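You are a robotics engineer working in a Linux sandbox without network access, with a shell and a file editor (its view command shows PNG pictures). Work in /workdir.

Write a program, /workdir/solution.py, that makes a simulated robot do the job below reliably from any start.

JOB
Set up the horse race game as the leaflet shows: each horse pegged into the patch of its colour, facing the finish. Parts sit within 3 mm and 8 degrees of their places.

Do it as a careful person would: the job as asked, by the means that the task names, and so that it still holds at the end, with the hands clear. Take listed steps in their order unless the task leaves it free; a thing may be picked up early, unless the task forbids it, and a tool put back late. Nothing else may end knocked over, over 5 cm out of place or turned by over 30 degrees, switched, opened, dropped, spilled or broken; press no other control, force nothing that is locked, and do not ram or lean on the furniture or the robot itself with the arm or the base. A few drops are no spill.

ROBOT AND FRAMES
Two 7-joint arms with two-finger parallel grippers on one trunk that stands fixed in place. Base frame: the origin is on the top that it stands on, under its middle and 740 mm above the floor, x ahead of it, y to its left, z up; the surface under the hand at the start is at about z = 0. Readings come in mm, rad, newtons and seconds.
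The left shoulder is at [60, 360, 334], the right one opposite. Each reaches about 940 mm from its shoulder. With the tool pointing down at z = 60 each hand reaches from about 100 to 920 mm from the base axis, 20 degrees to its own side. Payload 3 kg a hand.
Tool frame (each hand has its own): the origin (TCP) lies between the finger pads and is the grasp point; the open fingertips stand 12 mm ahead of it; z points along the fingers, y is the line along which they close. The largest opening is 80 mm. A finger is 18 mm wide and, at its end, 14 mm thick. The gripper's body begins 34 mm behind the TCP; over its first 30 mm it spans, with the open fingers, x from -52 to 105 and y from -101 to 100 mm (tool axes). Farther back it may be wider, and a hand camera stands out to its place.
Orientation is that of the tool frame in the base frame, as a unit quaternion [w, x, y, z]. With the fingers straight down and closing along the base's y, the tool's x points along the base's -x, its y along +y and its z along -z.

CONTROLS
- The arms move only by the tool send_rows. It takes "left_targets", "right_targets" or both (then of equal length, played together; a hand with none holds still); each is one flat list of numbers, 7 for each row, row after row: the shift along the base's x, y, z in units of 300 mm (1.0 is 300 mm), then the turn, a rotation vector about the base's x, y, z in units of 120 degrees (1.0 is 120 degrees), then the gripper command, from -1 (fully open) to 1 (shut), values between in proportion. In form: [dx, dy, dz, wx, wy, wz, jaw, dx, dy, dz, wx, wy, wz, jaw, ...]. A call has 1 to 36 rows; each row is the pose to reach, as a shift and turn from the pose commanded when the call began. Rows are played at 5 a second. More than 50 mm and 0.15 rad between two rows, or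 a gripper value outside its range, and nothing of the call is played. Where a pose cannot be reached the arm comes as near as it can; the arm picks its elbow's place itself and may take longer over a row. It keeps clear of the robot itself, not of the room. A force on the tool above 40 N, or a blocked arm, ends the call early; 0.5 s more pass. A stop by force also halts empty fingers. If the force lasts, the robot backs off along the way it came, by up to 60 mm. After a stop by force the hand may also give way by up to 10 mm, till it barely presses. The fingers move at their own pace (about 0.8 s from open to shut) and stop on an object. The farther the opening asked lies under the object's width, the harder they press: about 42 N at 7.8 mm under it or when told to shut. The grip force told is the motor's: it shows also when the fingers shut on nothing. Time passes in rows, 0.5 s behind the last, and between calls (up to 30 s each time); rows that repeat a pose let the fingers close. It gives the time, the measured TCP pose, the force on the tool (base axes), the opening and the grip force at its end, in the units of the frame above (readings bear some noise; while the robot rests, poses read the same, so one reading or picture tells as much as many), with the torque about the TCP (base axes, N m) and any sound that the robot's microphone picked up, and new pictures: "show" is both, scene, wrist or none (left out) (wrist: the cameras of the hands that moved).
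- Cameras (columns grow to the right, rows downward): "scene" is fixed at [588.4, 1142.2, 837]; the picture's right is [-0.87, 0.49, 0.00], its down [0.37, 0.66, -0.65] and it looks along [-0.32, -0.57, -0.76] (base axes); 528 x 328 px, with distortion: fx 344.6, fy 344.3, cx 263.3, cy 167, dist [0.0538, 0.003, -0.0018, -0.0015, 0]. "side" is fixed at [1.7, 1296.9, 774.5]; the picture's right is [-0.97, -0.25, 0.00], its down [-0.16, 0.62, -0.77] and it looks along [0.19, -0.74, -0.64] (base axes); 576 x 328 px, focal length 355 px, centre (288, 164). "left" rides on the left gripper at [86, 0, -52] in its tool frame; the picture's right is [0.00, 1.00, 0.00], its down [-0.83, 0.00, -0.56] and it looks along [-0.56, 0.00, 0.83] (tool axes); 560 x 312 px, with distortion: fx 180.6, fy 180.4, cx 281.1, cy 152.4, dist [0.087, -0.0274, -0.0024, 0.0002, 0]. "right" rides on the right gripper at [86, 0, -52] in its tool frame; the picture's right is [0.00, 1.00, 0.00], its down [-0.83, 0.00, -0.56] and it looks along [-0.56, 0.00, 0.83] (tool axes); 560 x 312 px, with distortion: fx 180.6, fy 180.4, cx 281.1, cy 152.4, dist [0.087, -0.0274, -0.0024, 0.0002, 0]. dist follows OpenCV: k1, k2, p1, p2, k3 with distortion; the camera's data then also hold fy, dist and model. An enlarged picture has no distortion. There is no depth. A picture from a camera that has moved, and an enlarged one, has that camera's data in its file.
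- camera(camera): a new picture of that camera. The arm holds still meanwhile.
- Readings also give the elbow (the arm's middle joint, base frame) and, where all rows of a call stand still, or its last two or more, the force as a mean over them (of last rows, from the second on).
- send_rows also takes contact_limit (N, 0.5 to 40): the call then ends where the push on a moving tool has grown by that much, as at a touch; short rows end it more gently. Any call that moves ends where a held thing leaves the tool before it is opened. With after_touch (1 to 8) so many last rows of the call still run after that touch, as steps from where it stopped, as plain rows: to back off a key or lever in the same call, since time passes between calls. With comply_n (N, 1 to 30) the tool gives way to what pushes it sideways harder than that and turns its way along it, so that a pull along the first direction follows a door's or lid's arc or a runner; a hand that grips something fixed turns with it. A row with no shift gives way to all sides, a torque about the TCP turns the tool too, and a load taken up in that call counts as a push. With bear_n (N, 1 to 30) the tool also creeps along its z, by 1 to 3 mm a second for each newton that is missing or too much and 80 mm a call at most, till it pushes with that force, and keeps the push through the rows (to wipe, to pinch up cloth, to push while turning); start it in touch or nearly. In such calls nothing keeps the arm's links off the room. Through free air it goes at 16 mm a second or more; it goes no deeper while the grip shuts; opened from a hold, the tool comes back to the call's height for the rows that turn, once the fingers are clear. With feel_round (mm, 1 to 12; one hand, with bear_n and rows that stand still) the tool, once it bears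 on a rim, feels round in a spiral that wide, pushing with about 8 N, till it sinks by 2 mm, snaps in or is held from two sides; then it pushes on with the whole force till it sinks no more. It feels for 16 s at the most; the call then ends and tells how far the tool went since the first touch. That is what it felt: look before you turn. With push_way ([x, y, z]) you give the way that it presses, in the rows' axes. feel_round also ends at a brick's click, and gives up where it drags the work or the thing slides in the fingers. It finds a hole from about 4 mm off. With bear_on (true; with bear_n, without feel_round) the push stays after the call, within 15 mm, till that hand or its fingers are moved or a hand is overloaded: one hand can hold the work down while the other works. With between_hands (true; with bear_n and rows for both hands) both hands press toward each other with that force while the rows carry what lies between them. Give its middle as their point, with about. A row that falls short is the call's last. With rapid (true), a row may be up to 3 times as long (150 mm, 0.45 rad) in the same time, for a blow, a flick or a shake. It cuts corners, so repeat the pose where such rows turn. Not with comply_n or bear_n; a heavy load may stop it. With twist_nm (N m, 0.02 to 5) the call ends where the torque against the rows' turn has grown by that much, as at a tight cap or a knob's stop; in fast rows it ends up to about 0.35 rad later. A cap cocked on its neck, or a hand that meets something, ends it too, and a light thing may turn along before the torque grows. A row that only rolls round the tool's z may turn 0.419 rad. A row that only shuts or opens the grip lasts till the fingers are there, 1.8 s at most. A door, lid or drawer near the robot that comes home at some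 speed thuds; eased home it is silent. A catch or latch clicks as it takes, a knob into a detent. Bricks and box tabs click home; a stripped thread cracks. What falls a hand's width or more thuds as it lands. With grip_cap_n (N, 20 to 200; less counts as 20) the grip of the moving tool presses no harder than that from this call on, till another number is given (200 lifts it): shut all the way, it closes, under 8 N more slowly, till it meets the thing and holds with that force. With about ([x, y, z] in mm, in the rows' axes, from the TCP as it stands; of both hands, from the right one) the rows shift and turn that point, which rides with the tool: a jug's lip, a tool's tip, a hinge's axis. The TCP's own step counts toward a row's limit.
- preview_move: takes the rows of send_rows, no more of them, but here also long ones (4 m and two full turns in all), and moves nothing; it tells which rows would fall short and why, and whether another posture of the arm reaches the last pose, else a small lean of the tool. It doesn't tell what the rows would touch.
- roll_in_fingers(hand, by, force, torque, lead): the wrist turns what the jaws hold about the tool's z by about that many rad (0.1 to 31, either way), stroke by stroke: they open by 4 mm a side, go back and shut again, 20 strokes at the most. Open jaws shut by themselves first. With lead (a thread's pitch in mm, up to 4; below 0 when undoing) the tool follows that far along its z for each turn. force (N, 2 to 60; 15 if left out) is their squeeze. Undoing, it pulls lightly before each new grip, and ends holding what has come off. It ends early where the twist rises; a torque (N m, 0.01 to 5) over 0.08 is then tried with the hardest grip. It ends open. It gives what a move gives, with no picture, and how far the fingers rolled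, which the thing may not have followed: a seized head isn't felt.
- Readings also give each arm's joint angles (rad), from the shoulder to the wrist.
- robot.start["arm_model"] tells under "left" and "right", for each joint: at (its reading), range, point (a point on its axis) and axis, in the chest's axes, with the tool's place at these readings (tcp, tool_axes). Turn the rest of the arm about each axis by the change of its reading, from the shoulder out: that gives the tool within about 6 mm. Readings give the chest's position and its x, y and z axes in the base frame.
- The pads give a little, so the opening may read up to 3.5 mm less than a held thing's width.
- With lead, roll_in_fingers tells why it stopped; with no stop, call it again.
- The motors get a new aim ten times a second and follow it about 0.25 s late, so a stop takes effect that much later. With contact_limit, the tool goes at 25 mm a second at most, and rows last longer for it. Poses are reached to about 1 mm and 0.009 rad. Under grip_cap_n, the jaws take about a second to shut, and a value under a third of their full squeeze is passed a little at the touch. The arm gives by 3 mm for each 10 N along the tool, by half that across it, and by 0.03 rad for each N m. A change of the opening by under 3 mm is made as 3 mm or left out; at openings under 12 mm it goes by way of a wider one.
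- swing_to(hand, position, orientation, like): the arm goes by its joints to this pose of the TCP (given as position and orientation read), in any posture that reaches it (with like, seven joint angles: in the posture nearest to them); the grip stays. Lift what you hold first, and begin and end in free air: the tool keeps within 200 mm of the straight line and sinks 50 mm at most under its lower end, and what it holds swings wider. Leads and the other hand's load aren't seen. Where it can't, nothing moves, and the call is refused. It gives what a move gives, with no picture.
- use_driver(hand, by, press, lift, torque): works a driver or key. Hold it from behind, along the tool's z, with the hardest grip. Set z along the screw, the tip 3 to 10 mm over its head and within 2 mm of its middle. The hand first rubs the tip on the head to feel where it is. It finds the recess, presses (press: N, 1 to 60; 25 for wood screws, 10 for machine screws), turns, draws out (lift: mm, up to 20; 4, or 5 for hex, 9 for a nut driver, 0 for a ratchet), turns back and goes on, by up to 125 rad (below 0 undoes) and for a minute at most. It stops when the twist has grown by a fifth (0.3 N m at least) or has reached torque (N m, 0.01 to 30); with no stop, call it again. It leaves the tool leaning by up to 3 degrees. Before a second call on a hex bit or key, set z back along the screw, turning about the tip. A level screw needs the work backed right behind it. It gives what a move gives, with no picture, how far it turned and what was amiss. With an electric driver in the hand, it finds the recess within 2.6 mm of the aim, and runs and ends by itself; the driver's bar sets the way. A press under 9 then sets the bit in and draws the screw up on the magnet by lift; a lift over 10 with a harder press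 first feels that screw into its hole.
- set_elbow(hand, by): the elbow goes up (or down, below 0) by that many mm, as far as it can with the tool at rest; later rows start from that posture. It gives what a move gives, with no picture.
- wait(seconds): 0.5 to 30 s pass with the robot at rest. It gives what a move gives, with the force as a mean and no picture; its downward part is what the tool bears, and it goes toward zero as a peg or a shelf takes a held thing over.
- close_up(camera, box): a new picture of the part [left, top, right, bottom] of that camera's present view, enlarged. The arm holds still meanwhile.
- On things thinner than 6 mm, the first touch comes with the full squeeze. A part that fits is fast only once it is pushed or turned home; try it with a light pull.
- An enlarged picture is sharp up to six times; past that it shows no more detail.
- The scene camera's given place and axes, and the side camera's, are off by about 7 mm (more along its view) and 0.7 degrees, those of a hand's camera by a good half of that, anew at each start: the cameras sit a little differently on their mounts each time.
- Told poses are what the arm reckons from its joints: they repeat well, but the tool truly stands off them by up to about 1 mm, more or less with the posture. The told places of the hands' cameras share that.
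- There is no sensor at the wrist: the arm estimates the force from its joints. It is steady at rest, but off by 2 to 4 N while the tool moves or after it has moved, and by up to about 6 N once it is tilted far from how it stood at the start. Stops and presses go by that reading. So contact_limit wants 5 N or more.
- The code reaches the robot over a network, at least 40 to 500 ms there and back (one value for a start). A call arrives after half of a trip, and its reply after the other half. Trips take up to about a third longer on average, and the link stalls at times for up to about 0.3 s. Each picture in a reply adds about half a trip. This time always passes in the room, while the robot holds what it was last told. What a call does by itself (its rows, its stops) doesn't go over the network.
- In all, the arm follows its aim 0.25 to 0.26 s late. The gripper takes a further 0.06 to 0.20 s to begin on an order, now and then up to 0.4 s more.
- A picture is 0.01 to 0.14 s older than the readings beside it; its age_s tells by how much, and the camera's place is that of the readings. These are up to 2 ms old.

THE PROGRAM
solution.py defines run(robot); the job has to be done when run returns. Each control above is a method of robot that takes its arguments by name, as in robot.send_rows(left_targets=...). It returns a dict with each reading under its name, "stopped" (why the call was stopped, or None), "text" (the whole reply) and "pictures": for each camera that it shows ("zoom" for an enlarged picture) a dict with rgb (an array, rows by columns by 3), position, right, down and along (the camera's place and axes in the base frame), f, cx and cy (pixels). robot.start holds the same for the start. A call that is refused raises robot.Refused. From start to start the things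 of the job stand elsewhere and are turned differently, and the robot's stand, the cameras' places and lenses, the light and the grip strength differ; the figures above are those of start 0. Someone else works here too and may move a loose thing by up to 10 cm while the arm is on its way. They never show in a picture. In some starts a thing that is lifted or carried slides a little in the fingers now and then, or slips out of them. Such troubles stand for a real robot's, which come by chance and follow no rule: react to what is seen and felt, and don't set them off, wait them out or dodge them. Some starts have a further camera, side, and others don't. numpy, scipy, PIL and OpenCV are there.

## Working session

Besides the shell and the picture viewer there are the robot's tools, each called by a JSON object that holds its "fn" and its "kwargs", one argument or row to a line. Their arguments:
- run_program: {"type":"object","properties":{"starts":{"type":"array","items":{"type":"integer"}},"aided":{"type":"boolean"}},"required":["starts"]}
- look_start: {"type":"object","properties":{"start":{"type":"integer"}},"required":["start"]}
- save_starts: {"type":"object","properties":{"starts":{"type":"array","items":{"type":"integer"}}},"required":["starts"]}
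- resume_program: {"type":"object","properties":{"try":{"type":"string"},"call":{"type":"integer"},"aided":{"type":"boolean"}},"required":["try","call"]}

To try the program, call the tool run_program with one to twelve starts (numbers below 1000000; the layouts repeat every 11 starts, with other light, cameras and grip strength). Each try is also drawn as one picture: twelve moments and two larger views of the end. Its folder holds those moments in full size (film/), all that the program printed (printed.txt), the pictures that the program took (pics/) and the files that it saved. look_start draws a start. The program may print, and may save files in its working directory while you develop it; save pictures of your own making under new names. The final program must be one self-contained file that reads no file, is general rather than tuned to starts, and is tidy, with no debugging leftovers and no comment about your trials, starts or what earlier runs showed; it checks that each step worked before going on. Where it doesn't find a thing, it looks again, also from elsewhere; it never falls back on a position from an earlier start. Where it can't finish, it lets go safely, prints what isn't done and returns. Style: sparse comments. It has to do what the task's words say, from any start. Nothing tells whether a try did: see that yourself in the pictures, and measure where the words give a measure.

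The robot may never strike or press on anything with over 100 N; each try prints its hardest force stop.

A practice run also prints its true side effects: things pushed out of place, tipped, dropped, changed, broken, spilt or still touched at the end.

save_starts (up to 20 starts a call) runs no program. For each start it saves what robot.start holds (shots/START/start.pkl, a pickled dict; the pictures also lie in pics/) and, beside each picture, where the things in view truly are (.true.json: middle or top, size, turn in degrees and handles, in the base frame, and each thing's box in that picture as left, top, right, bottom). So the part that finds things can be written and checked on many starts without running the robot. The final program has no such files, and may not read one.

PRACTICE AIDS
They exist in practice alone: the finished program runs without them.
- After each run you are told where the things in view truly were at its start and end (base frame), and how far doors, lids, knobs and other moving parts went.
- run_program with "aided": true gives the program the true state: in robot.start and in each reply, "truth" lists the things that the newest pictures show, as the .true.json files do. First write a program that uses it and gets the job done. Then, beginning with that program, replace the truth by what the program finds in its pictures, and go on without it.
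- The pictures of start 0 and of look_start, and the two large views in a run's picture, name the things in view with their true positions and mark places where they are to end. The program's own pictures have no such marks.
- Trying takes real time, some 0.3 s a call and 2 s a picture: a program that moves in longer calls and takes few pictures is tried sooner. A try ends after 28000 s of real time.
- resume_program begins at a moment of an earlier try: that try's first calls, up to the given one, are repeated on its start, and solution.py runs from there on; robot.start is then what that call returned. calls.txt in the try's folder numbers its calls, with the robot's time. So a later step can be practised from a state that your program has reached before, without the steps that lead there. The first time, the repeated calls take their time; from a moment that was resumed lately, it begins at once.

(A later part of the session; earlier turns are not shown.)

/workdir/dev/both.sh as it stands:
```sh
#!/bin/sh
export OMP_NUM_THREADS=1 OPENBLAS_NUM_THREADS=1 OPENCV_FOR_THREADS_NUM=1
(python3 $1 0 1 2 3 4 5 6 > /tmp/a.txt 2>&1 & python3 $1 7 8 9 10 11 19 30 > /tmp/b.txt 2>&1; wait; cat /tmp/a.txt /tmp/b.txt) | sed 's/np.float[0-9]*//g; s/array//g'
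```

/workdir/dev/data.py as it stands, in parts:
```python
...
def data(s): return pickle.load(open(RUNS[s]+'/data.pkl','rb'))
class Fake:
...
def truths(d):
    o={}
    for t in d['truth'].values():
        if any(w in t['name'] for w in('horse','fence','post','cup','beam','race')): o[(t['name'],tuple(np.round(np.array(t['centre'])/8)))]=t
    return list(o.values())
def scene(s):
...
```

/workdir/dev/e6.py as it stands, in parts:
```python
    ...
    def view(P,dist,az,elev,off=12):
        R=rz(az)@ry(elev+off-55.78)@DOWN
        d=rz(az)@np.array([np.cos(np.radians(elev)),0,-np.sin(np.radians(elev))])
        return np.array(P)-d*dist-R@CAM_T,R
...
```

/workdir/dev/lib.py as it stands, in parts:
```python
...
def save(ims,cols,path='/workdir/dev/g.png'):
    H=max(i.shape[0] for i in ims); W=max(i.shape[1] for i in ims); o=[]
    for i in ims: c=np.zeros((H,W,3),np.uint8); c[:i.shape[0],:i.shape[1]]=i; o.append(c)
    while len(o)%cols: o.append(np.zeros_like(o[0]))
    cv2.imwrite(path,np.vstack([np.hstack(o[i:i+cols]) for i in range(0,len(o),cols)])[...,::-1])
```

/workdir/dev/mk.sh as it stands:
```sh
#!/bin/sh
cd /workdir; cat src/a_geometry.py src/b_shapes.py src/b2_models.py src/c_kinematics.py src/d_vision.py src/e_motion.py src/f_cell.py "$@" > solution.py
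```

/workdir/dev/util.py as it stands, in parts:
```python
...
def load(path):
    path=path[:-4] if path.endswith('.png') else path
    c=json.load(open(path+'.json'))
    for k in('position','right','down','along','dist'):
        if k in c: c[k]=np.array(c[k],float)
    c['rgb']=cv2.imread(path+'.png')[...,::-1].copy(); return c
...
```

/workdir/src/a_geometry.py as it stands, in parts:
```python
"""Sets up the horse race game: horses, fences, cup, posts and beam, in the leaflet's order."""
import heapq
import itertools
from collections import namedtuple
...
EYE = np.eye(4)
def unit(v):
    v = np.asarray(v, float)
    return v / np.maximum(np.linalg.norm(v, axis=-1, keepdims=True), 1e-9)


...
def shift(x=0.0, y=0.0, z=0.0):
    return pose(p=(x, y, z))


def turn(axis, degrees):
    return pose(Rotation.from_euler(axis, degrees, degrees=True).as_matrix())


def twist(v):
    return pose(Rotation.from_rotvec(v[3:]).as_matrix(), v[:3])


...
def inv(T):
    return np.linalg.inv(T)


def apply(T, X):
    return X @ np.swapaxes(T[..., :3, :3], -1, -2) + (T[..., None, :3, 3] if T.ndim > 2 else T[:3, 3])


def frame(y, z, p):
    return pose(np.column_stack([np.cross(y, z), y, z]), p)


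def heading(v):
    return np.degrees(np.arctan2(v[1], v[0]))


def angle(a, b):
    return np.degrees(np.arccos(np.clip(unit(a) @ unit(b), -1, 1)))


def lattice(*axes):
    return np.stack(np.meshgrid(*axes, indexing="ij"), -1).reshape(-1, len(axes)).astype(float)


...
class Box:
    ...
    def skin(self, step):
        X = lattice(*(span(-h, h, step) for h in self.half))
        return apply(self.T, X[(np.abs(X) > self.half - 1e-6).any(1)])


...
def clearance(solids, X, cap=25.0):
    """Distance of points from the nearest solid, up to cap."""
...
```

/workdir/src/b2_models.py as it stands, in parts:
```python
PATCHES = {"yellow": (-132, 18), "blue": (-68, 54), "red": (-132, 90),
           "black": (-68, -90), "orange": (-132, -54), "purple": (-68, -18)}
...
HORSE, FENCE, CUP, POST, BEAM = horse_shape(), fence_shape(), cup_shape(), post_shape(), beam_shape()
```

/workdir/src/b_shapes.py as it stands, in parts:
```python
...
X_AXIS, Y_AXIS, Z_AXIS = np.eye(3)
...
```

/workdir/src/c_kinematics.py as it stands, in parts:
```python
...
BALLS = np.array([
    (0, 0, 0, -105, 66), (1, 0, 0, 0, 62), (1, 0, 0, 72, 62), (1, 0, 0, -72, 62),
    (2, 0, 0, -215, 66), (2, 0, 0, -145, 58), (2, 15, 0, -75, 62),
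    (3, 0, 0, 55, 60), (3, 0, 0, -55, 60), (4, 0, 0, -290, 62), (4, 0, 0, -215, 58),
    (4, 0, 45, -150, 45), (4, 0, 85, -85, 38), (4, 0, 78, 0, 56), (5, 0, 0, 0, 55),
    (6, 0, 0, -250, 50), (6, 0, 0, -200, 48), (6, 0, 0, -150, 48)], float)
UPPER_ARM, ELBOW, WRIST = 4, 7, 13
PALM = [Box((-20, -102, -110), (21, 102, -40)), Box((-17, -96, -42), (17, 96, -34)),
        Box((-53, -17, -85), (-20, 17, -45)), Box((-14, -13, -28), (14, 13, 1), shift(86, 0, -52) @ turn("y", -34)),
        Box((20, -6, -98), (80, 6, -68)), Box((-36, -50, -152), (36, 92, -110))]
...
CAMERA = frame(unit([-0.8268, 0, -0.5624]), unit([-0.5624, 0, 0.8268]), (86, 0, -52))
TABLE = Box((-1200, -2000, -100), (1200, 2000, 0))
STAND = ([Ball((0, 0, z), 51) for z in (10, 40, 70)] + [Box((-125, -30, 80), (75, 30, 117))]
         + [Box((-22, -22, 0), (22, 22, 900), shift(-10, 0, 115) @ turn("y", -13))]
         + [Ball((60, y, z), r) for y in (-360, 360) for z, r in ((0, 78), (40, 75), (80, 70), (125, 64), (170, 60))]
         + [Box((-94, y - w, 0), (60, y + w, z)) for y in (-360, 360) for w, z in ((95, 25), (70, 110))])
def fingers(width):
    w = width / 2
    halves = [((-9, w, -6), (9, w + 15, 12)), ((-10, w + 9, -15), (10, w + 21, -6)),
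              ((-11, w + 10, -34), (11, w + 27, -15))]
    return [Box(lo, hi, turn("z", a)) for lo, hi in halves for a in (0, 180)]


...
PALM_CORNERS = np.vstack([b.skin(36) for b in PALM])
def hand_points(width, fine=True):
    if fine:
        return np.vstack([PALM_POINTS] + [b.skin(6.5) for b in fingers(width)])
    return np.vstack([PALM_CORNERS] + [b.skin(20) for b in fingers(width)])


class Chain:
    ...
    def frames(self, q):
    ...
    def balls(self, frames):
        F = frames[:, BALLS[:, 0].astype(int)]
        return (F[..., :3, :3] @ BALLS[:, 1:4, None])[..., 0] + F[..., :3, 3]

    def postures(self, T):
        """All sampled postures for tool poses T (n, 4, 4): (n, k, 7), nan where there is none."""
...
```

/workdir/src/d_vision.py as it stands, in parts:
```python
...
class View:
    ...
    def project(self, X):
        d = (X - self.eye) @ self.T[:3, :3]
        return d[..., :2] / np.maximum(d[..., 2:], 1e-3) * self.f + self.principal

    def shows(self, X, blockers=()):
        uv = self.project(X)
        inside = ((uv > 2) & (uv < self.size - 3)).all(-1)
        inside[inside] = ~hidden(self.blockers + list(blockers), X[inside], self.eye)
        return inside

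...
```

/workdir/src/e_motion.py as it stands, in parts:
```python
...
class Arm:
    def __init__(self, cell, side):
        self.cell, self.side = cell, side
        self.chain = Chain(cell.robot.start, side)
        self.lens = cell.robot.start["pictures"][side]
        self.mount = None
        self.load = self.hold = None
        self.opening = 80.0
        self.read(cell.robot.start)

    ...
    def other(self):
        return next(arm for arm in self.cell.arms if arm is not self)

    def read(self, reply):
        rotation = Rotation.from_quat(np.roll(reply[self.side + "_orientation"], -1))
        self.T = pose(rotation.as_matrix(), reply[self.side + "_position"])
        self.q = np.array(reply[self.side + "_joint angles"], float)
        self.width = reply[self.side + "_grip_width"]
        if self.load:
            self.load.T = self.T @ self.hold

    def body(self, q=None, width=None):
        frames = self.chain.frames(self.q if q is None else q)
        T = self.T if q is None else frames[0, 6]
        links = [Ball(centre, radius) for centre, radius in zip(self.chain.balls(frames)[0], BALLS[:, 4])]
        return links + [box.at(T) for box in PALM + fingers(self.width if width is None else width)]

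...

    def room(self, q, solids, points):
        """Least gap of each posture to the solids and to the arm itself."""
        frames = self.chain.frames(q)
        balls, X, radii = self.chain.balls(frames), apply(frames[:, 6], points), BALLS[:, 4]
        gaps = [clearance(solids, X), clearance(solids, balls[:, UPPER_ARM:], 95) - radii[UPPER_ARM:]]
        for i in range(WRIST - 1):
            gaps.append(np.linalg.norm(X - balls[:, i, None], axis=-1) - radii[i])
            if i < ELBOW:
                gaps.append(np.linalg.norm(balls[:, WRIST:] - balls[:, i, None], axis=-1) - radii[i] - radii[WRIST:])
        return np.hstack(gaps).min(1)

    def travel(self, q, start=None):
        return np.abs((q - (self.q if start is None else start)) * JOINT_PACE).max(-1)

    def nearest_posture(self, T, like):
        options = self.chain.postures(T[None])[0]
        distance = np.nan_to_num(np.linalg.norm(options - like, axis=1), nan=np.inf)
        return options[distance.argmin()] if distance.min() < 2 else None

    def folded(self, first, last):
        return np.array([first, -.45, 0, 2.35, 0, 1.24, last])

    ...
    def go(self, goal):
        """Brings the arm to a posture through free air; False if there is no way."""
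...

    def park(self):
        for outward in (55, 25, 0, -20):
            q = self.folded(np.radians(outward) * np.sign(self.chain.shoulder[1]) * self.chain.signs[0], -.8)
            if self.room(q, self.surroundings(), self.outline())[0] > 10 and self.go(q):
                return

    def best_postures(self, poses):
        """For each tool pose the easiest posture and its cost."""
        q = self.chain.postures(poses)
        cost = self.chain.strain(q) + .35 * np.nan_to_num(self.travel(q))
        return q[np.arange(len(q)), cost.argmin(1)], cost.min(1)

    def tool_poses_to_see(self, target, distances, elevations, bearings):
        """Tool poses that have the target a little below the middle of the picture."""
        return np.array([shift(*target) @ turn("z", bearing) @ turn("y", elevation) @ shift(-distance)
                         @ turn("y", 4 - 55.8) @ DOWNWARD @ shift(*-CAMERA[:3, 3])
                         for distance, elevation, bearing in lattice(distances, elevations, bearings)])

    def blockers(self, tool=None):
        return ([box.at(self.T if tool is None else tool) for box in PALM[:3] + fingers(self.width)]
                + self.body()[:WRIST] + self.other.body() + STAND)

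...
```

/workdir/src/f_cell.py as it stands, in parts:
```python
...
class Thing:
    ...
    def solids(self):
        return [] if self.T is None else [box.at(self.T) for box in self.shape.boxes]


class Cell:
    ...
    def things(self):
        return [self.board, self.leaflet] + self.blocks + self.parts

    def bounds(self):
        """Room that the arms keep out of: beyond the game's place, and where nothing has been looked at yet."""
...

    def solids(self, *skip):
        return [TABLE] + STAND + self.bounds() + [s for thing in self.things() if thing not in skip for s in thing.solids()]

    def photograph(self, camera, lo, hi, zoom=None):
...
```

```bash
cd /workdir && cat > src/h_planning.py <<'E'


# ---------------------------------------------------------------- choosing grips

# A hold is the part's pose in the tool frame; a station is where and how an arm takes or leaves the part.
Hold = namedtuple("Hold", "T width cost")
Station = namedtuple("Station", "cost arm hold T q opening")
Meeting = namedtuple("Meeting", "cost giver giving taker taking hold T")
RISE, BACK_OFF, HANDOVER_COST = 60, 55, 5

# Closing axis, middle of the gripped spot, width there and a cost.
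GRIP_SPOTS = {
    HORSE: [(s * axis, *rest) for s in (1, -1) for axis, *rest in (
        (Y_AXIS, (0, 0, 22), 10, 0), (Y_AXIS, (-10, 0, 23), 10, .5), (Y_AXIS, (10, 0, 24), 10, .4), (Y_AXIS, (17, 0, 31), 10, 1.5),
        (X_AXIS, (0, 0, -1), 50, .5), (Z_AXIS, (-3, 0, 15), 30.5, 1.5))],
    FENCE: [(Y_AXIS, (x, 0, z), width, cost + (z - 19) / 20) for z in (19, 25)
            for x, width, cost in ((0, 10, .1), (-24, 8, 0), (24, 8, 0), (-48, 10, 1.5), (48, 10, 1.5))]
    + [(Z_AXIS, (0, 0, 15), 30, .5), (Z_AXIS, (-27, 0, 18.5), 20, .3), (Z_AXIS, (27, 0, 18.5), 20, .3)],
    CUP: [(Y_AXIS, (0, 0, 32), 25.6, 0), (Y_AXIS, (0, 0, 2), 22, .5)],
    POST: [(Y_AXIS, (0, 0, z), 14, cost) for z, cost in ((18, .5), (32, .2), (46, 0), (57, 0), (67, .3))],
    BEAM: [(axis, (x, 0, 14), width, abs(x) / 100) for axis, width in ((Y_AXIS, 16), (Z_AXIS, 26)) for x in (-75, -55, -30, 0, 30, 55, 75)]}
TURNS = {HORSE: 1, FENCE: 2, BEAM: 2, CUP: 24, POST: 24}


def symmetries(shape):
    return np.array([turn("z", 360 * k / TURNS[shape]) for k in range(TURNS[shape])])


@functools.cache
def holds_of(shape):
    holds = []
    for axis, centre, width, cost in GRIP_SPOTS[shape]:
        tools = np.array([frame(axis, np.roll(np.abs(axis), 1), centre) @ turn("y", a) @ shift(z=-depth)
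                          for a, depth in lattice(np.arange(0, 360, 15), (0, 4.5, 8.5))])
        X = apply(inv(tools), shape.skin[::3])
        free = np.minimum(clearance(PALM, X, 5) - 3.5, clearance(fingers(width + 1), X, 1)).min(1) > 0
        holds += [Hold(inv(T), width, cost + (np.linalg.norm(T[:3, 3] - centre) / 8) ** 2) for T in tools[free]]
    return holds


def is_watchable(shape, hold):
    """Whether the hand's camera has an end of the held part in view."""
    d = apply(inv(CAMERA) @ hold, np.array([(x, 0, shape.hi[2]) for x in (shape.lo[0], shape.hi[0])]))
    return shape is not BEAM or (np.abs(d[:, 1]) < .72 * d[:, 2]).any()


def crowding(gap, least):
    return np.where(gap < least, np.inf, 2 * (1 - np.minimum(gap, 9) / 9) ** 2)


def hand_cost(cell, part, poses, opening):
    """A cost for each tool pose that grows as the hand nears anything but the part."""
    X = apply(poses, hand_points(opening))
    cost = crowding(clearance([TABLE] + cell.floors(), X, 9).min(1), 1.2) / 2
    cost += crowding(clearance(cell.solids(*cell.parts, cell.board, *cell.blocks)[1:], X, 9).min(1), 1.5)
    others = np.vstack([apply(p.T, p.shape.hull) for p in cell.parts if p is not part and p.T is not None] + [np.zeros((0, 3))])
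    others = others[np.linalg.norm(others - apply(poses[:, :3, 3].mean(0) * EYE[:3, :3] @ np.ones(3) * np.ones((4, 4))[0, 0] if False else EYE, poses[:, :3, 3].mean(0)), axis=1) < 260]
    return cost + crowding(clearance(PALM + fingers(opening), apply(inv(poses), others), 9).min(1, initial=9), 1.5)


def stations(cell, part, T, holds, arms, placing):
    """For each arm and hold, the best ways to have the part at T, by their cost."""
    rolls = np.array((0,) if placing and TURNS[part.shape] > 2 else (0, -4, 4, -8, 8))
    tools = T @ symmetries(part.shape)[:, None] @ inv(np.array([hold.T for hold in holds]))
    turns, which = np.nonzero((tools[..., 2, 2] < -.45) & (np.abs(tools[..., 2, 1]) < .2))
    tools, which, roll = np.repeat(tools[turns, which], len(rolls), 0), np.repeat(which, len(rolls)), np.tile(rolls, len(which))
    if not len(tools):
        return []
    pivot = np.tile(T[:3, 3], (len(tools), 1)) if placing else tools[:, :3, 3].copy()
    lean = Rotation.from_rotvec(unit(np.cross(tools[:, :3, 1], Z_AXIS)) * np.radians(roll)[:, None])
    tools[:, :3, 3], tools[:, :3, :3] = pivot + lean.apply(tools[:, :3, 3] - pivot), lean.as_matrix() @ tools[:, :3, :3]
    widths = np.array([hold.width for hold in holds])[which]
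    cost = np.abs(roll) / (3 if placing else 6) + 2.5 * (1 + tools[:, 2, 2])
    ...
E
echo
```

```text
(no output)
```

```bash
cd /workdir && python3 - <<'E'
p='src/h_planning.py'; s=open(p).read()
s=s[:s.index('def hand_cost')]+'''def hand_cost(cell, part, tools, opening):
    """A cost for each tool pose that grows as the hand nears anything but the part."""
    X = apply(tools, hand_points(opening))
    others = [apply(other.T, other.shape.hull) for other in cell.parts if other is not part and other.T is not None]
    others = np.vstack(others + [np.zeros((0, 3))])
    others = others[np.linalg.norm(others - tools[:, :3, 3].mean(0), axis=1) < 240]
    return (crowding(clearance([TABLE] + cell.floors(), X, 9).min(1), 1.2) / 2 + crowding(clearance(cell.fixtures(), X, 9).min(1), 1.5)
            + crowding(clearance(PALM + fingers(opening), apply(inv(tools), others), 9).min(1, initial=9), 1.5))


def tool_poses(shape, T, holds, rolls, placing):
    """Tool poses from above for the part at T, also rolled a little: the poses, their holds' numbers and their costs."""
    tools = T @ symmetries(shape)[:, None] @ inv(np.array([hold.T for hold in holds]))
    turns, which = np.nonzero((tools[..., 2, 2] < -.45) & (np.abs(tools[..., 2, 1]) < .2))
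    roll = np.tile(rolls, len(which))
    tools, which = np.repeat(tools[turns, which], len(rolls), 0), np.repeat(which, len(rolls))
    for tool, degrees in zip(tools, roll):
        pivot = (T if placing else tool)[:3, 3]
        lean = twist(np.r_[0, 0, 0, unit(np.cross(tool[:3, 1], Z_AXIS)) * np.radians(degrees)])
        tool[:] = shift(*pivot) @ lean @ shift(*-pivot) @ tool
    return tools, which, np.abs(roll) / (3 if placing else 5) + 3 * (1 + tools[:, 2, 2])


def stations(cell, part, T, holds, arms, placing):
    """For each arm and hold the best way to take or leave the part at T, the cheapest first."""
    tools, which, cost = tool_poses(part.shape, T, holds, (0,) if TURNS[part.shape] > 2 else (0, -4, 4, -8, 8), placing)
    if not len(tools):
        return []
    widths = np.array([hold.width for hold in holds])[which]
    near, openings = np.full(len(tools), np.inf), widths.copy()
    aloft = apply(tools, hand_points(10, fine=False))[..., 2].min(1) > 1
    for width, (spare, price) in itertools.product(set(widths[aloft]), ((7, 0),) if placing else ((14, 0), (7, .8))):
        rows = np.flatnonzero((widths == width) & aloft & (near > price + .5))
        trial = price + hand_cost(cell, part, tools[rows], width + spare) if len(rows) else np.zeros(0)
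        openings[rows[trial < near[rows]]] = width + spare
        near[rows] = np.minimum(near[rows], trial)
    cost, best = cost + near, {}
    rows = np.flatnonzero(np.isfinite(cost))
    for arm in arms if len(rows) else ():
        q, strain = arm.free_postures(tools[rows], cell.solids(part) + arm.other.body(arm.other.rest))
        for i, posture, total in sorted(zip(rows, q, cost[rows] + strain + arm.reluctance), key=lambda row: row[2]):
            station = Station(total, arm, holds[which[i]], tools[i], posture, openings[i])
            if total < np.inf and (arm, which[i]) not in best and not cell.is_barred(station):
                best[arm, which[i]] = station
    return sorted(best.values(), key=lambda station: station.cost + station.hold.cost)


def sharing_costs(shape, first, seconds):
    """How well each second hold goes with the first: costs, and the second's tool pose in the first's frame."""
    tools = first.T @ symmetries(shape)[::1 + TURNS[shape] // 13, None] @ inv(np.array([hold.T for hold in seconds]))
    mine, gap = PALM + fingers(first.width + 10), np.zeros(tools.shape[:2])
    for width in {hold.width for hold in seconds}:
        rows = np.array([hold.width == width for hold in seconds]) & (np.linalg.norm(tools[..., :3, 3] - 150 * tools[..., :3, 2] + 150 * Z_AXIS, axis=-1) > 150)
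        gap[rows] = clearance(mine, apply(tools[rows], hand_points(width + 14, fine=False)), 15).min(1, initial=15)
    cost = 1.5 * crowding(gap * .6, 2.5) + .6 * np.abs(tools[..., 2, 2] + .2)
    return cost.min(0), tools[cost.argmin(0), np.arange(len(seconds))]


def meeting(cell, part, giver, first, second, relative):
    """Postures in which the giver, with the first hold, can pass the part on, or None."""
    taker = giver.other
    sweeps = [relative @ shift(z=-back) for back in (0, 15, 35)] + [shift(z=back) @ relative for back in (15, 35)]
    if clearance(PALM + fingers(first.width + 10), apply(np.array(sweeps), hand_points(second.width + 14))).min() < 3.5:
        return None
    wrists = np.array([-200 * Z_AXIS, apply(relative, -200 * Z_AXIS)])
    across = unit(wrists[1] - wrists[0]) * np.sign(taker.chain.shoulder[1])
    middle = relative[:3, 3] / 2
    up = wrists.mean(0) - middle + [1, .1, 0]
    local = inv(frame(across, unit(up - (up @ across) * across), middle))
    board = cell.board.T[1, 3]
    places = lattice((300, 390, 480), np.linspace(0, .8 * board, 2 + int(abs(board) / 150)), (190, 260, 340), (-35, 0, 35), (0, 35, 70), (0,))
    tools = np.array([shift(x, y, z) @ turn("z", yaw) @ turn("y", -pitch) @ local for x, y, z, yaw, pitch, _ in places])
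    solids = cell.solids(part)
    giving, cost = giver.free_postures(tools, solids)
    taking, strain = taker.free_postures(tools @ relative, solids)
    cost = .5 * (cost + strain) + (places[:, 2] - 190) / 200 + np.abs(places[:, 1] - board) / 500
    outline = np.vstack([hand_points(first.width + 10, fine=False), apply(first.T, part.shape.hull)])
    for i in np.argsort(cost)[:40]:
        if cost[i] == np.inf:
            break
        ends = (giver, giving[i], taker.body(taking[i])[:-3 - len(PALM + fingers(0))], outline), (taker, taking[i], giver.body(giving[i])[:-3 - len(PALM + fingers(0))], hand_points(second.width + 14, fine=False))
        if all(arm.room(q, solids + links, points)[0] > 16 and arm.backed_off(q) is not None for arm, q, links, points in ends):
            found = Meeting(cost[i], giver, giving[i], taker, taking[i], second, relative)
            if not cell.is_barred(found):
                return found
    return None


def relays(cell, part, starts, ends):
    """Ways from a start to an end by one or two hand-overs: their costs, ends and hand-overs, the cheapest first."""
    shape, holds, ways = part.shape, holds_of(part.shape), []
    for start in starts[:30]:
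        others = [end for end in ends if end.arm is not start.arm][:60]
        for end, cost, relative in zip(others, *sharing_costs(shape, start.hold, [end.hold for end in others])) if others else ():
            ways.append((HANDOVER_COST + cost + end.hold.cost, start, end, [(start.arm, start.hold, end.hold, relative)]))
    if min((way[0] + way[1].cost + way[2].cost for way in ways), default=np.inf) > 3.2 * HANDOVER_COST:
        prices = np.array([hold.cost for hold in holds])
        for arm in cell.arms:
            firsts, lasts = ([(s, *sharing_costs(shape, s.hold, holds)) for s in [s for s in side if s.arm is arm][:10]] for side in (starts, ends))
            for (start, there, outward), (end, back, inward) in itertools.product(firsts, lasts):
                i = np.argmin(there + back + prices)
                steps = [(arm, start.hold, holds[i], outward[i]), (arm.other, holds[i], end.hold, inv(inward[i]))]
                ways.append((2 * HANDOVER_COST + there[i] + back[i] + prices[i] + end.hold.cost, start, end, steps))
    ways = [(cost + start.cost + start.hold.cost + end.cost, start, end, steps) for cost, start, end, steps in ways]
    return sorted((way for way in ways if way[0] < np.inf), key=lambda way: way[0])


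def plan(cell, part, goal):
    """The cheapest way to bring the part to its goal: a cost and the stations and meetings on the way, or None."""
    holds, holder = holds_of(part.shape), next((arm for arm in cell.arms if arm.load is part), None)
    ends = stations(cell, part, goal, [hold for hold in holds if is_watchable(part.shape, hold.T)], cell.arms, True)
    if holder:
        starts = [Station(0, holder, Hold(holder.hold, holder.width + 1, 0), None, None, None)]
        ends += stations(cell, part, goal, [starts[0].hold], [holder], True)
    else:
        starts = stations(cell, part, part.T, holds, cell.arms, False)
    direct = [(start.cost + start.hold.cost + end.cost, [start, end]) for start in starts for end in ends
              if start.arm is end.arm and start.hold is end.hold]
    best = min(direct, key=lambda way: way[0], default=(np.inf, None))
    for cost, start, end, steps in relays(cell, part, starts, ends)[:12] if best[0] > 2 * HANDOVER_COST else ():
        if cost < best[0]:
            meetings = [meeting(cell, part, *step) for step in steps]
            if all(meetings):
                return cost, [start, *meetings, end]
    return best
'''
open(p,'w').write(s)

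p='src/a_geometry.py'; s=open(p).read()
s=s.replace("import heapq\n","import functools\nimport heapq\n"); open(p,'w').write(s)

p='src/e_motion.py'; s=open(p).read()
s=s.replace('''        gaps = [clearance(solids, X), clearance(solids, balls[:, UPPER_ARM:], 95) - radii[UPPER_ARM:]]
''','''        gaps = [clearance(solids if hand else [], X), clearance(solids, balls[:, UPPER_ARM:], 95) - radii[UPPER_ARM:]]
''').replace("def room(self, q, solids, points):","def room(self, q, solids, points, hand=True):")
a=s.index('    def park(self):'); b=s.index('    def best_postures')
s=s[:a]+'''    def park(self):
        return self.travel(self.rest) < .2 or self.go(self.rest)

    def backed_off(self, q):
        return self.nearest_posture(self.chain.frames(q)[0, 6] @ shift(z=-BACK_OFF), q)

    def free_postures(self, poses, solids):
        """For each tool pose the easiest posture whose links are clear, and its cost."""
        options = self.chain.postures(poses)
        strain = self.chain.strain(options)
        q, cost = options[:, 0].copy(), np.full(len(poses), np.inf)
        for choice in strain.argsort(1).T[[0, 3, 7, 12]]:
            rows = np.flatnonzero(strain[np.arange(len(poses)), choice] < np.minimum(cost, 12))
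            if len(rows):
                gap = self.room(options[rows, choice[rows]], solids, PALM_CORNERS[::2], hand=False)
                trial = strain[rows, choice[rows]] + crowding(gap * .4, 2)
                better = rows[trial < cost[rows]]
                q[better], cost[better] = options[better, choice[better]], trial[trial < cost[rows]]
        return q, cost

'''+s[b:]
s=s.replace('''        self.opening = 80.0
''','''        self.opening, self.reluctance = 80.0, 0
        self.rest = self.folded(np.radians(45) * np.sign(self.chain.shoulder[1]) * self.chain.signs[0], -.8)
''')
open(p,'w').write(s)
p='src/f_cell.py'; s=open(p).read()
s=s.replace('''    def solids(self, *skip):
        return [TABLE] + STAND + self.bounds() + [s for thing in self.things() if thing not in skip for s in thing.solids()]
''','''    def floors(self):
        return [solid for thing in [self.board] + self.blocks for solid in thing.solids()]

    def fixtures(self):
        return STAND + self.bounds() + self.leaflet.solids()

    def solids(self, *skip):
        return [TABLE] + self.floors() + self.fixtures() + [s for part in self.parts if part not in skip for s in part.solids()]

    def is_barred(self, step):
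        return False
''')
open(p,'w').write(s)
E
cat > dev/world.py <<'E'
exec(open('/workdir/dev/data.py').read())
SLOTS=[(f'{c} horse',shift(*xy)) for c,xy in PATCHES.items()]+[('fence',shift(x,y)) for y in(122,-122) for x in(-104,24)]+[('cup',shift(158,18))]+[('post',shift(116,y)) for y in(122,-122)]+[('beam',shift(116,0,76)@turn('z',90))]
def world(s):
    d=data(s); c=Cell(Fake(d['start'])); tr=truths(d); get=lambda n:[t for t in tr if n in t['name']]
    b=get('board')[0]; c.board.T=shift(*b['centre'][:2],22)@turn('z',b['yaw'])
    t=get('leaflet')[0]; c.leaflet.T=shift(*t['centre'][:2],0)@turn('z',t['yaw']+90)@shift(-96.5)
    for k,n in zip(c.blocks,('horse block','fence block')): t=get(n)[0]; k.T=shift(*t['centre'][:2],20)@turn('z',t['yaw'])
    G=pickle.load(open('/workdir/dev/cache/G.pkl','rb'))[s]
    for p in c.parts:
        i=[i for i,g in enumerate(G) if p.name in g[0]][0]; T=G.pop(i)[2]; C=apply(T,p.shape.centre)
        T=min((shift(*C[:2])@turn('z',heading(T[:3,0]))@R for R in [shift(z=f-apply(turn('x',tl)@shift(*-p.shape.centre),p.shape.skin)[:,2].min())@turn('x',tl)@shift(*-p.shape.centre) for f in(0,10,22) for tl in list(p.shape.stances)+[-90,-87]]),key=lambda U:np.abs(U-T).sum())
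        p.T=T; p.known=True
    for a in c.arms: a.q=a.rest; a.T=a.chain.frames(a.q)[0,6]
    c.surveyed=True
    return c
def show(c,p,way):
    if way[1] is None: return 'NO WAY'
    o=f'{way[0]:.1f}'
    for st in way[1]:
        if isinstance(st,Station):
            if st.T is None: continue
            o+=f' [{st.arm.side[0]} c{st.cost:.1f} tilt{angle(st.T[:3,2],-Z_AXIS):.0f} roll{np.degrees(np.arcsin(st.T[2,1])):.0f} at{inv(st.hold.T)[:3,3].round()} w{st.hold.width:.0f}+{st.opening-st.hold.width:.0f}]'
        else: o+=f' <meet c{st.cost:.1f} {st.giver.chain.frames(st.giving)[0,6,:3,3].round()}>'
    return o
E
cat > dev/p1.py <<'E'
MORE=('h_planning',)
exec(open('/workdir/dev/world.py').read())
t0=time.time(); print([len(holds_of(s)) for s in GRIP_SPOTS],time.time()-t0)
for s in [int(a) for a in sys.argv[1:]]:
    if s in(0,8,30): continue
    c=world(s); left=list(c.parts); print('start',s,c.board.T[:2,3]); T0=time.time()
    for n,G in SLOTS:
        p=[p for p in left if p.name==n][0]; left.remove(p); t0=time.time(); w=plan(c,p,c.board.T@G)
        if w[0]>3.5: print('  ',n,apply(p.T,p.shape.centre).round(),show(c,p,w),f'{time.time()-t0:.1f}s',flush=True)
        p.T=c.board.T@G
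    print('   time',round(time.time()-T0))
E
dev/both.sh dev/p1.py
```

```text
[438, 496, 115, 247, 162] 1.2671146392822266
start 1 [361. 276.]
   red horse [354. 211.  28.] 8.2 [r c0.5 tilt3 roll0 at[-0. -8. -1.] w50+14] <meet c0.8 [475. 208. 185.]> [l c0.0 tilt0 roll0 at[ 0. -0. 26.] w10+7] 0.8s
   fence [217.  -4.  30.] 4.3 [l c0.1 tilt0 roll0 at[-24.   0.  30.] w8+14] [l c3.7 tilt8 roll-8 at[-24.   0.  30.] w8+7] 3.7s
   fence [262.  -6.  30.] 3.9 [l c0.1 tilt0 roll0 at[24.  0. 30.] w8+14] [l c3.2 tilt8 roll8 at[24.  0. 30.] w8+7] 3.6s
   time 33
start 2 [335. 180.]
   cup [ 502. -107.   12.] 7.0 [r c0.5 tilt3 roll0 at[4. 0. 2.] w22+14] <meet c0.7 [472. 133. 249.]> [l c0.1 tilt15 roll0 at[-1.  0. 36.] w26+7] 1.3s
   time 35
start 3 [333.  36.]
   time 34
start 4 [310. 385.]
   fence [549.  95.  20.] 10.7 [r c0.2 tilt15 roll0 at[-24.   0.  19.] w8+14] <meet c0.4 [390. 273. 176.]> [l c3.1 tilt60 roll0 at[52.  0. 27.] w10+7] 4.7s
   time 37
start 5 [343. 383.]
   purple horse [184. 678.   7.] 12.7 [l c0.5 tilt0 roll-0 at[-3. -8. 15.] w30+14] <meet c0.4 [485. 315. 186.]> [r c2.9 tilt60 roll0 at[14.  0. 26.] w10+7] 1.0s
   time 39
start 6 [325. 272.]
   fence [ 70. 194.  20.] 5.4 [r c0.4 tilt0 roll0 at[-24.   0.  30.] w8+14] [r c4.4 tilt8 roll-8 at[-24.   0.  30.] w8+7] 4.2s
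   fence [116.  27.  20.] 3.7 [r c0.2 tilt0 roll0 at[-24.   0.  30.] w8+14] [r c3.0 tilt8 roll-8 at[-24.   0.  30.] w8+7] 4.1s
   fence [321. -11.  30.] 4.5 [l c0.4 tilt15 roll0 at[-49.   0.  23.] w10+14] [l c2.3 tilt15 roll0 at[-49.   0.  23.] w10+7] 3.9s
   time 38
[438, 496, 115, 247, 162] 1.3092491626739502
start 7 [335. 380.]
   black horse [178. 645.   6.] 14.9 [l c1.7 tilt1 roll-1 at[-3. -8. 15.] w30+14] <meet c0.4 [485. 313. 186.]> [r c3.9 tilt60 roll0 at[14.  0. 26.] w10+7] 1.0s
   purple horse [135. 489.  25.] NO WAY 2.3s
   time 36
start 9 [339. 478.]
   fence [225. 202.  30.] 4.7 [l c1.6 tilt0 roll0 at[-24.   0.  25.] w8+14] [l c2.8 tilt8 roll-8 at[-24.   0.  25.] w8+7] 3.8s
   fence [270. 202.  30.] 3.5 [l c1.2 tilt0 roll0 at[-24.   0.  25.] w8+14] [l c2.0 tilt4 roll-4 at[-24.   0.  25.] w8+7] 3.7s
   time 34
start 10 [318. -27.]
   time 34
start 11 [319. 469.]
   fence [110. 222.   5.] 8.0 [r c0.8 tilt0 roll0 at[27. -8. 18.] w20+14] <meet c0.4 [413. 363. 188.]> [l c0.6 tilt15 roll0 at[-24.   0.  19.] w8+7] 1.7s
   fence [122. 536.  20.] 3.8 [l c1.6 tilt0 roll0 at[-24.   0.  19.] w8+14] [l c2.3 tilt0 roll0 at[-24.   0.  19.] w8+7] 5.0s
   time 35
start 19 [ 341. -512.]
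   purple horse [ 138. -474.   25.] NO WAY 2.8s
   fence [ 116. -596.   20.] 5.1 [r c0.6 tilt15 roll0 at[-26.   0.  33.] w8+14] [r c3.1 tilt15 roll0 at[-26.   0.  33.] w8+7] 3.5s
   time 37
```

```bash
cd /workdir && cat > dev/p2.py <<'E'
MORE=('h_planning',)
exec(open('/workdir/dev/world.py').read())
for s,n in((7,'purple horse'),(19,'purple horse'),(5,'orange horse')):
    c=world(s); p=[p for p in c.parts if p.name==n][0]; H=holds_of(p.shape)
    print(s,apply(p.T,p.shape.centre),heading(p.T[:3,0]),c.board.T[:2,3])
    tools,which,cost=tool_poses(p.shape,p.T,H,(0,-4,4,-8,8),False)
    X=apply(tools,hand_points(17)); g1=clearance([TABLE]+c.floors(),X).min(1); g2=clearance(c.fixtures(),X).min(1)
    print(len(tools),(g1>1.2).sum(),((g1>1.2)&(g2>1.5)).sum(),g2[g1>1.2].max())
    ok=(g1>1.2)&(g2>1.5)
    for a in c.arms:
        q=a.chain.postures(tools[ok]); st=a.chain.strain(q).min(1); print(' ',a.side,np.isfinite(st).sum(),np.sort(st)[:5])
        qq,cc=a.free_postures(tools[ok],c.solids(p)+a.other.body(a.other.rest)); print('   free',np.isfinite(cc).sum(),np.sort(cc)[:5])
        for i in np.argsort(st)[:3]:
            if np.isfinite(st[i]):
                b=q[i][a.chain.strain(q[i]).argmin()]; fr=a.chain.frames(b); B=a.chain.balls(fr)[0]
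                print('    ',b,'tilt',angle(tools[ok][i][:3,2],-Z_AXIS).round(),(clearance(c.solids(p),B[4:],95)-BALLS[4:,4]).round(),(clearance(a.other.body(a.other.rest),B[4:],95)-BALLS[4:,4]).min().round(),a.room(b,[],PALM_CORNERS))
    for st in stations(c,p,p.T,H,c.arms,False)[:3]: print('  ',show(c,p,(0,[st])),st.q)
print(c.arms[0].chain.low,c.arms[0].chain.high)
E
python3 dev/p2.py; python3 -c "
import sys;sys.argv=['',7]
exec(open('/workdir/dev/data.py').read())
ims=[]
for s,C in((7,(135,489,25)),(19,(138,-474,25))):
    d,c,tr,V=scene(s)
    for v in V:
        if v.shows(np.array([C]))[0]:
            u=v.project(np.array(C)).astype(int); ims.append(v.raw[max(0,u[1]-200):u[1]+200,max(0,u[0]-250):u[0]+250])
save(ims,3)"
```

```text
7 [135.2  488.67  24.66] -29.503768720036906 [335. 380.]
1000 733 0 0.47761208991386184
  left 0 []
   free 0 []
  right 0 []
   free 0 []
19 [ 137.53 -473.62   24.66] -152.62716216673599 [ 341. -512.]
1000 758 0 -5.901539667619488
  left 0 []
   free 0 []
  right 0 []
   free 0 []
5 [ 62.4  499.38  24.66] -127.56384680389252 [343. 383.]
1000 816 342 25.0
  left 309 [0.09 0.09 0.1  0.1  0.1 ]
   free 288 [0.09 0.09 0.1  0.1  0.1 ]
     [-0.97  0.38 -0.22  2.76 -0.17  1.04 -0.17] tilt 60.0 [29. 37. 33. 35. 35. 33. 37. 50. 57. 39. 40. 45. 47. 34.] 29.0 [25.]
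     [-0.99  0.38 -0.21  2.77 -0.18  1.03 -0.17] tilt 60.0 [29. 37. 33. 35. 35. 33. 37. 50. 57. 39. 40. 45. 47. 32.] 29.0 [25.]
     [-1.02  0.37 -0.19  2.79 -0.2   1.02 -0.16] tilt 60.0 [29. 37. 33. 35. 35. 33. 37. 50. 57. 39. 40. 45. 47. 33.] 29.0 [25.]
  right 0 [inf inf inf inf inf]
   free 0 [inf inf inf inf inf]
   0.0 [l c1.6 tilt60 roll0 at[-4. -0. 24.] w10+14] [-1.13  0.37 -0.09  2.8  -0.28  1.02 -0.03]
   0.0 [l c2.0 tilt45 roll0 at[ 0. -0. 22.] w10+14] [-1.08  0.2  -0.21  2.98 -0.34  0.74 -0.04]
   0.0 [l c2.0 tilt15 roll0 at[ 0.  0. 22.] w10+14] [-1.53  0.38  0.45  2.9   2.24 -0.26  0.75]
[-2.86 -1.73 -2.86  0.1  -2.86 -0.58 -3.65] [2.86 1.73 2.86 3.04 2.86 3.12 2.08]
```

View /workdir/dev/g.png

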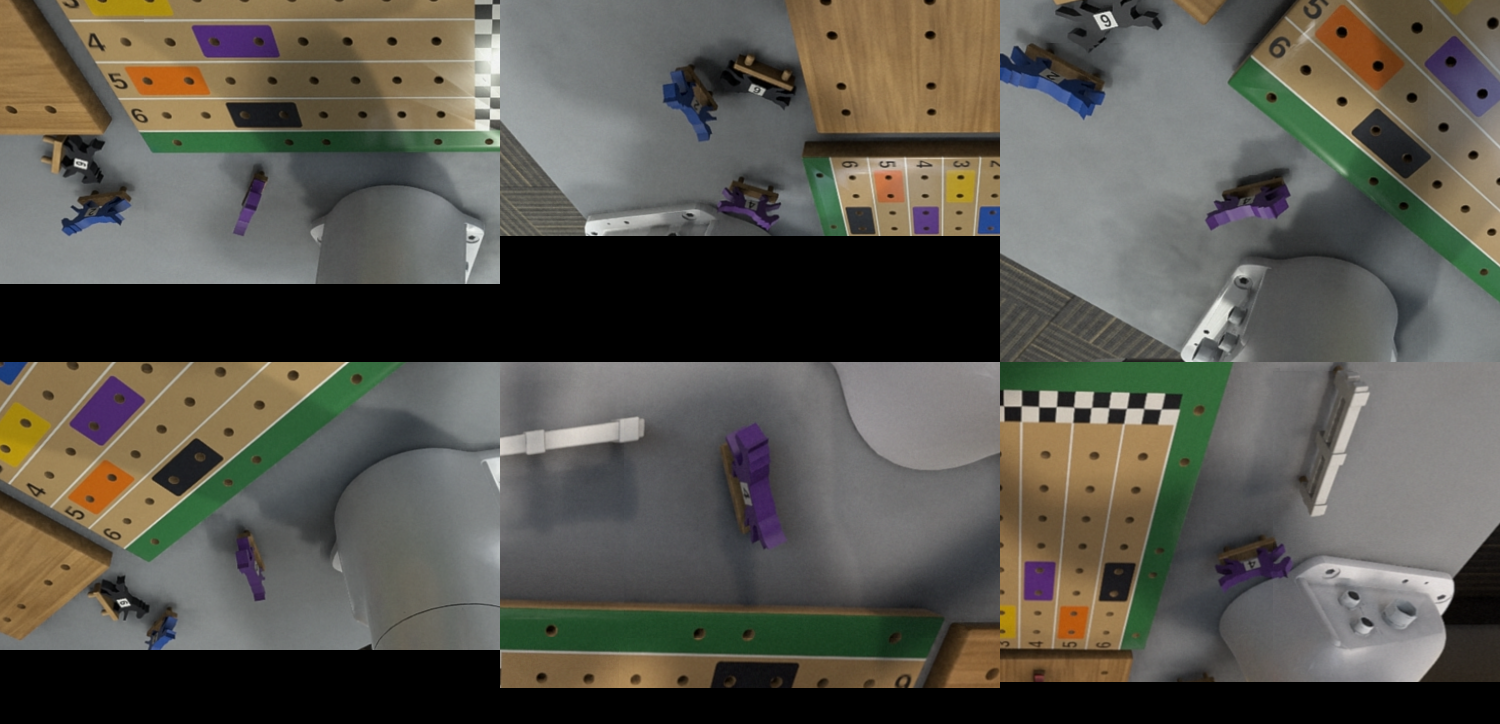

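```bash
cd /workdir && cat > dev/p2.py <<'E'
MORE=('h_planning',)
exec(open('/workdir/dev/world.py').read())
for s,n in((7,'purple horse'),(19,'purple horse')):
    c=world(s); p=[p for p in c.parts if p.name==n][0]; H=holds_of(p.shape)
    print(s,apply(p.T,p.shape.centre),heading(p.T[:3,0]),c.board.T[:2,3])
    for roll,yaw in itertools.product((8,16,24),(0,15,-15,30,-30)):
        tools,which,cost=tool_poses(p.shape,p.T@turn('z',yaw),H,(roll,-roll),False)
        X=apply(tools,hand_points(28)); g1=clearance([TABLE]+c.floors(),X).min(1); g2=clearance(c.fixtures(),X).min(1)
        ok=(g1>2)&(g2>1.5)
        if not ok.any(): continue
        a=c.arms[s==19]
        qq,cc=a.free_postures(tools[ok],c.solids(p)+a.other.body(a.other.rest)); 
        f=cc<2.5
        if f.any():
            i=np.argmax(np.where(f,np.minimum(g2,3*g1)[ok],0)); print(roll,yaw,f.sum(),'gaps',g1[ok][i].round(),g2[ok][i].round(),'strain',cc[i].round(2),'tilt',angle(tools[ok][i][:3,2],-Z_AXIS).round(),inv(H[which[ok][i]].T)[:3,3].round(),qq[i])
E
python3 dev/p2.py
```

```text
7 [135.2  488.67  24.66] -29.503768720036906 [335. 380.]
8 15 17 gaps 17.0 24.0 strain 1.32 tilt 46.0 [23.  0. 37.] [-0.45  0.13 -0.09  2.99 -0.63  0.81 -0.23]
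8 -15 8 gaps 12.0 20.0 strain 0.43 tilt 60.0 [-17.  -0.  27.] [-2.16  0.37  0.4   2.87  0.44  0.92  0.28]
8 30 71 gaps 10.0 25.0 strain 1.45 tilt 46.0 [16.  0. 30.] [-0.19  0.17 -0.36  3.   -0.64  0.75  0.14]
8 -30 41 gaps 19.0 25.0 strain 1.04 tilt 46.0 [-6. -0. 28.] [-1.27  0.18 -0.11  2.97  0.61  0.8   0.17]
16 0 4 gaps 7.0 9.0 strain 1.77 tilt 47.0 [20.  0. 34.] [-1.54  0.29  0.93  2.97 -0.99  1.   -0.2 ]
16 15 14 gaps 10.0 25.0 strain 0.9 tilt 47.0 [20.  0. 34.] [-0.26  0.17 -0.29  2.96 -0.49  0.81 -0.45]
16 -15 13 gaps 10.0 25.0 strain 0.38 tilt 61.0 [-17.  -0.  27.] [-1.04  0.43 -0.5   2.8   0.78  1.18  0.13]
16 30 59 gaps 9.0 25.0 strain 0.4 tilt 47.0 [17.  0. 31.] [-0.92  0.2   0.19  2.91 -0.47  0.87 -0.36]
16 -30 43 gaps 11.0 25.0 strain 0.67 tilt 47.0 [-6. -0. 28.] [-1.38  0.2   0.02  2.94  0.47  0.82  0.39]
24 0 8 gaps 10.0 9.0 strain 0.98 tilt 50.0 [-16.  -0.  29.] [-1.29  0.22 -0.25  2.95  0.75  0.89  0.49]
24 15 13 gaps 7.0 25.0 strain 2.02 tilt 38.0 [19.  0. 35.] [-2.47  0.92  1.29  2.92 -1.24  1.41 -0.16]
24 -15 13 gaps 10.0 25.0 strain 0.48 tilt 50.0 [-16.  -0.  29.] [-0.96  0.26 -0.45  2.9   0.65  0.94  0.45]
24 30 41 gaps 10.0 25.0 strain 1.87 tilt 38.0 [ 2.  0. 26.] [-1.87  0.21  0.82  3.   -0.59  0.74 -0.53]
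24 -30 17 gaps 9.0 25.0 strain 1.43 tilt 38.0 [-14.   0.  30.] [-0.93  0.11 -0.27  3.    0.32  0.7  -2.45]
19 [ 137.53 -473.62   24.66] -152.62716216673599 [ 341. -512.]
8 15 2 gaps 20.0 6.0 strain 0.62 tilt 60.0 [24.  0. 35.] [-0.78  0.46 -0.77  2.86  0.93  1.26 -0.11]
8 -15 10 gaps 9.0 18.0 strain 1.44 tilt 46.0 [-16.  -0.  29.] [-0.5   0.16 -0.02  3.   -0.61  0.78 -0.18]
8 30 36 gaps 13.0 25.0 strain 0.34 tilt 60.0 [17.  0. 28.] [-0.97  0.4  -0.48  2.82  0.73  1.14 -0.02]
8 -30 56 gaps 9.0 25.0 strain 0.95 tilt 46.0 [-16.  -0.  29.] [-1.29  0.22  0.58  2.94 -0.63  0.87 -0.06]
16 0 1 gaps 2.0 3.0 strain 2.43 tilt 47.0 [-16.  -0.  29.] [-1.43  0.3   0.84  2.97 -0.95  0.97 -0.17]
16 15 10 gaps 18.0 12.0 strain 0.4 tilt 61.0 [24.  0. 35.] [-1.03  0.39 -0.54  2.85  0.78  1.17  0.13]
16 -15 5 gaps 7.0 8.0 strain 1.6 tilt 47.0 [ 4. -0. 30.] [ 1.42  1.31 -1.04  2.92  1.21  1.4  -1.61]
16 30 27 gaps 10.0 25.0 strain 0.21 tilt 61.0 [17.  0. 28.] [-1.25  0.37 -0.22  2.81  0.57  1.09  0.22]
16 -30 41 gaps 11.0 25.0 strain 2.44 tilt 34.0 [-10.  -0.  23.] [ 0.98  0.74 -1.15  3.    1.07  0.92 -1.44]
24 15 28 gaps 6.0 19.0 strain 0.24 tilt 63.0 [24.  0. 35.] [-1.41  0.35 -0.2   2.83  0.61  1.11  0.39]
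24 -15 9 gaps 4.0 13.0 strain 2.02 tilt 38.0 [-2. -0. 26.] [ 1.23  1.22 -1.13  2.95  1.29  1.38 -1.84]
24 30 19 gaps 12.0 25.0 strain 1.86 tilt 38.0 [21.  0. 38.] [ 0.64  1.33 -1.27  2.91  1.37  1.76  0.01]
24 -30 34 gaps 10.0 25.0 strain 1.89 tilt 38.0 [-2. -0. 26.] [ 1.2   1.48 -1.14  2.91  1.4   1.71 -1.79]
```

```bash
cd /workdir && df -h . | tail -1; du -sh runs; ls runs/014_start3/pics | head -8; ls runs/014_start3/pics | wc -l; du -sh runs/014_start3/*; head -12 runs/014_start3/calls.txt | cut -c1-160; cat runs/014_start3/printed.txt | head; cat dev/e9.py
```

```text
/dev/vda        252G  2.0G   80G   3% /
533M	runs
000_left.json
000_left.png
000_right.json
000_right.png
000_scene.json
000_scene.png
000_side.json
000_side.png
84
4.0K	runs/014_start3/calls.txt
18M	runs/014_start3/data.pkl
3.2M	runs/014_start3/film
1.6M	runs/014_start3/film.png
4.0K	runs/014_start3/log.txt
9.4M	runs/014_start3/pics
0	runs/014_start3/printed.txt
48K	runs/014_start3/solution.py
1 0.1 s close_up
2 0.5 s close_up
3 1.5 s send_rows
4 2.4 s send_rows
5 5.0 s swing_to
6 7.8 s swing_to
7 10.0 s swing_to
8 13.3 s swing_to
9 14.7 s swing_to
10 14.9 s close_up
11 18.3 s swing_to
12 18.5 s close_up
np.set_printoptions(precision=2,suppress=True,linewidth=200)
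def run(robot):
    c=Cell(robot); log=open('log.txt','w'); L,R=c.arms
    b=[t for t in robot.start['truth'] if 'board' in t['name']][0]; c.board.T=shift(*b['centre'][:2],22)@turn('z',b['yaw'])
    for a in c.arms:
        if a.T[2,3]<330: a.slide(shift(z=335-a.T[2,3])@a.T,45)
    for a in c.arms: a.park()
    def to(a,T):
        q,cost=a.best_postures(T[None]); ok=a.go(q[0]); print('to',a.side,T[:3,3],q[0],cost,ok,file=log); return ok
    def gap(a,T):
        q=a.nearest_posture(T,a.q)
        if q is None: return None
        X=apply(T,hand_points(a.width)); body=a.other.body(); F=a.chain.frames(q)
        return dict(hand_links=clearance(body[:18],X,200).min().round(),hand_hand=clearance(body[18:],X,200).min().round(),links=(clearance(body,a.chain.balls(F)[0],300)-BALLS[:,4]).min().round(),stand=clearance(STAND,X,200).min().round(),own=clearance(a.body(q)[:7],X,200).min().round())
    def pre(a,T,step=5):
        rows=a.rows(T,step); r=robot.preview_move(**rows); print('PRE',a.side,a.T[:3,3],'->',T[:3,3],len(rows[a.side+'_targets'])//7,r['text'][:900],file=log,flush=True)
    def real(a,T):
        r=c.call('send_rows',**a.rows(T,10),contact_limit=8); print('REAL',a.T[:3,3],T[:3,3],gap(a,a.T),r['stopped'],r['text'][:200],file=log,flush=True)
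    to(L,shift(400,-345,195)@turn('z',260)@DOWNWARD); pre(L,shift(-180)@L.T); real(L,shift(-130)@L.T); real(L,shift(400,-345,195)@turn('z',260)@DOWNWARD)
    to(L,shift(400,330,195)@turn('z',-90)@DOWNWARD@turn('x',20)); pre(L,shift(-170)@L.T); real(L,shift(-150)@L.T); L.park()
    # fence handover: part frame P, x along base x
    for tilt in (45,):
        P=shift(420,0,260)@turn('x',-tilt)
        A=P@shift(-26,0,15)@frame([0,0,1.],[0,1.,0],(0,0,0))
        if A[0,0]>0: A=A@turn('z',180)
        B=P@shift(26,0,24)@frame([0,-1.,0],[0,0,-1.],(0,0,0))
        R.grip(30); L.grip(30); to(R,A); to(L,B@shift(z=-130)); print(gap(L,B),A[:3,:3],B[:3,:3],file=log); pre(L,B); real(L,B)
        c.call('close_up',camera='scene',box=[150,0,450,186]); c.call('camera',camera='left')
        real(L,B@shift(z=-130))
        B=P@shift(-26,0,24)@frame([0,-1.,0],[0,0,-1.],(0,0,0)); real(L,B@shift(z=-130)); pre(L,B,4)
```

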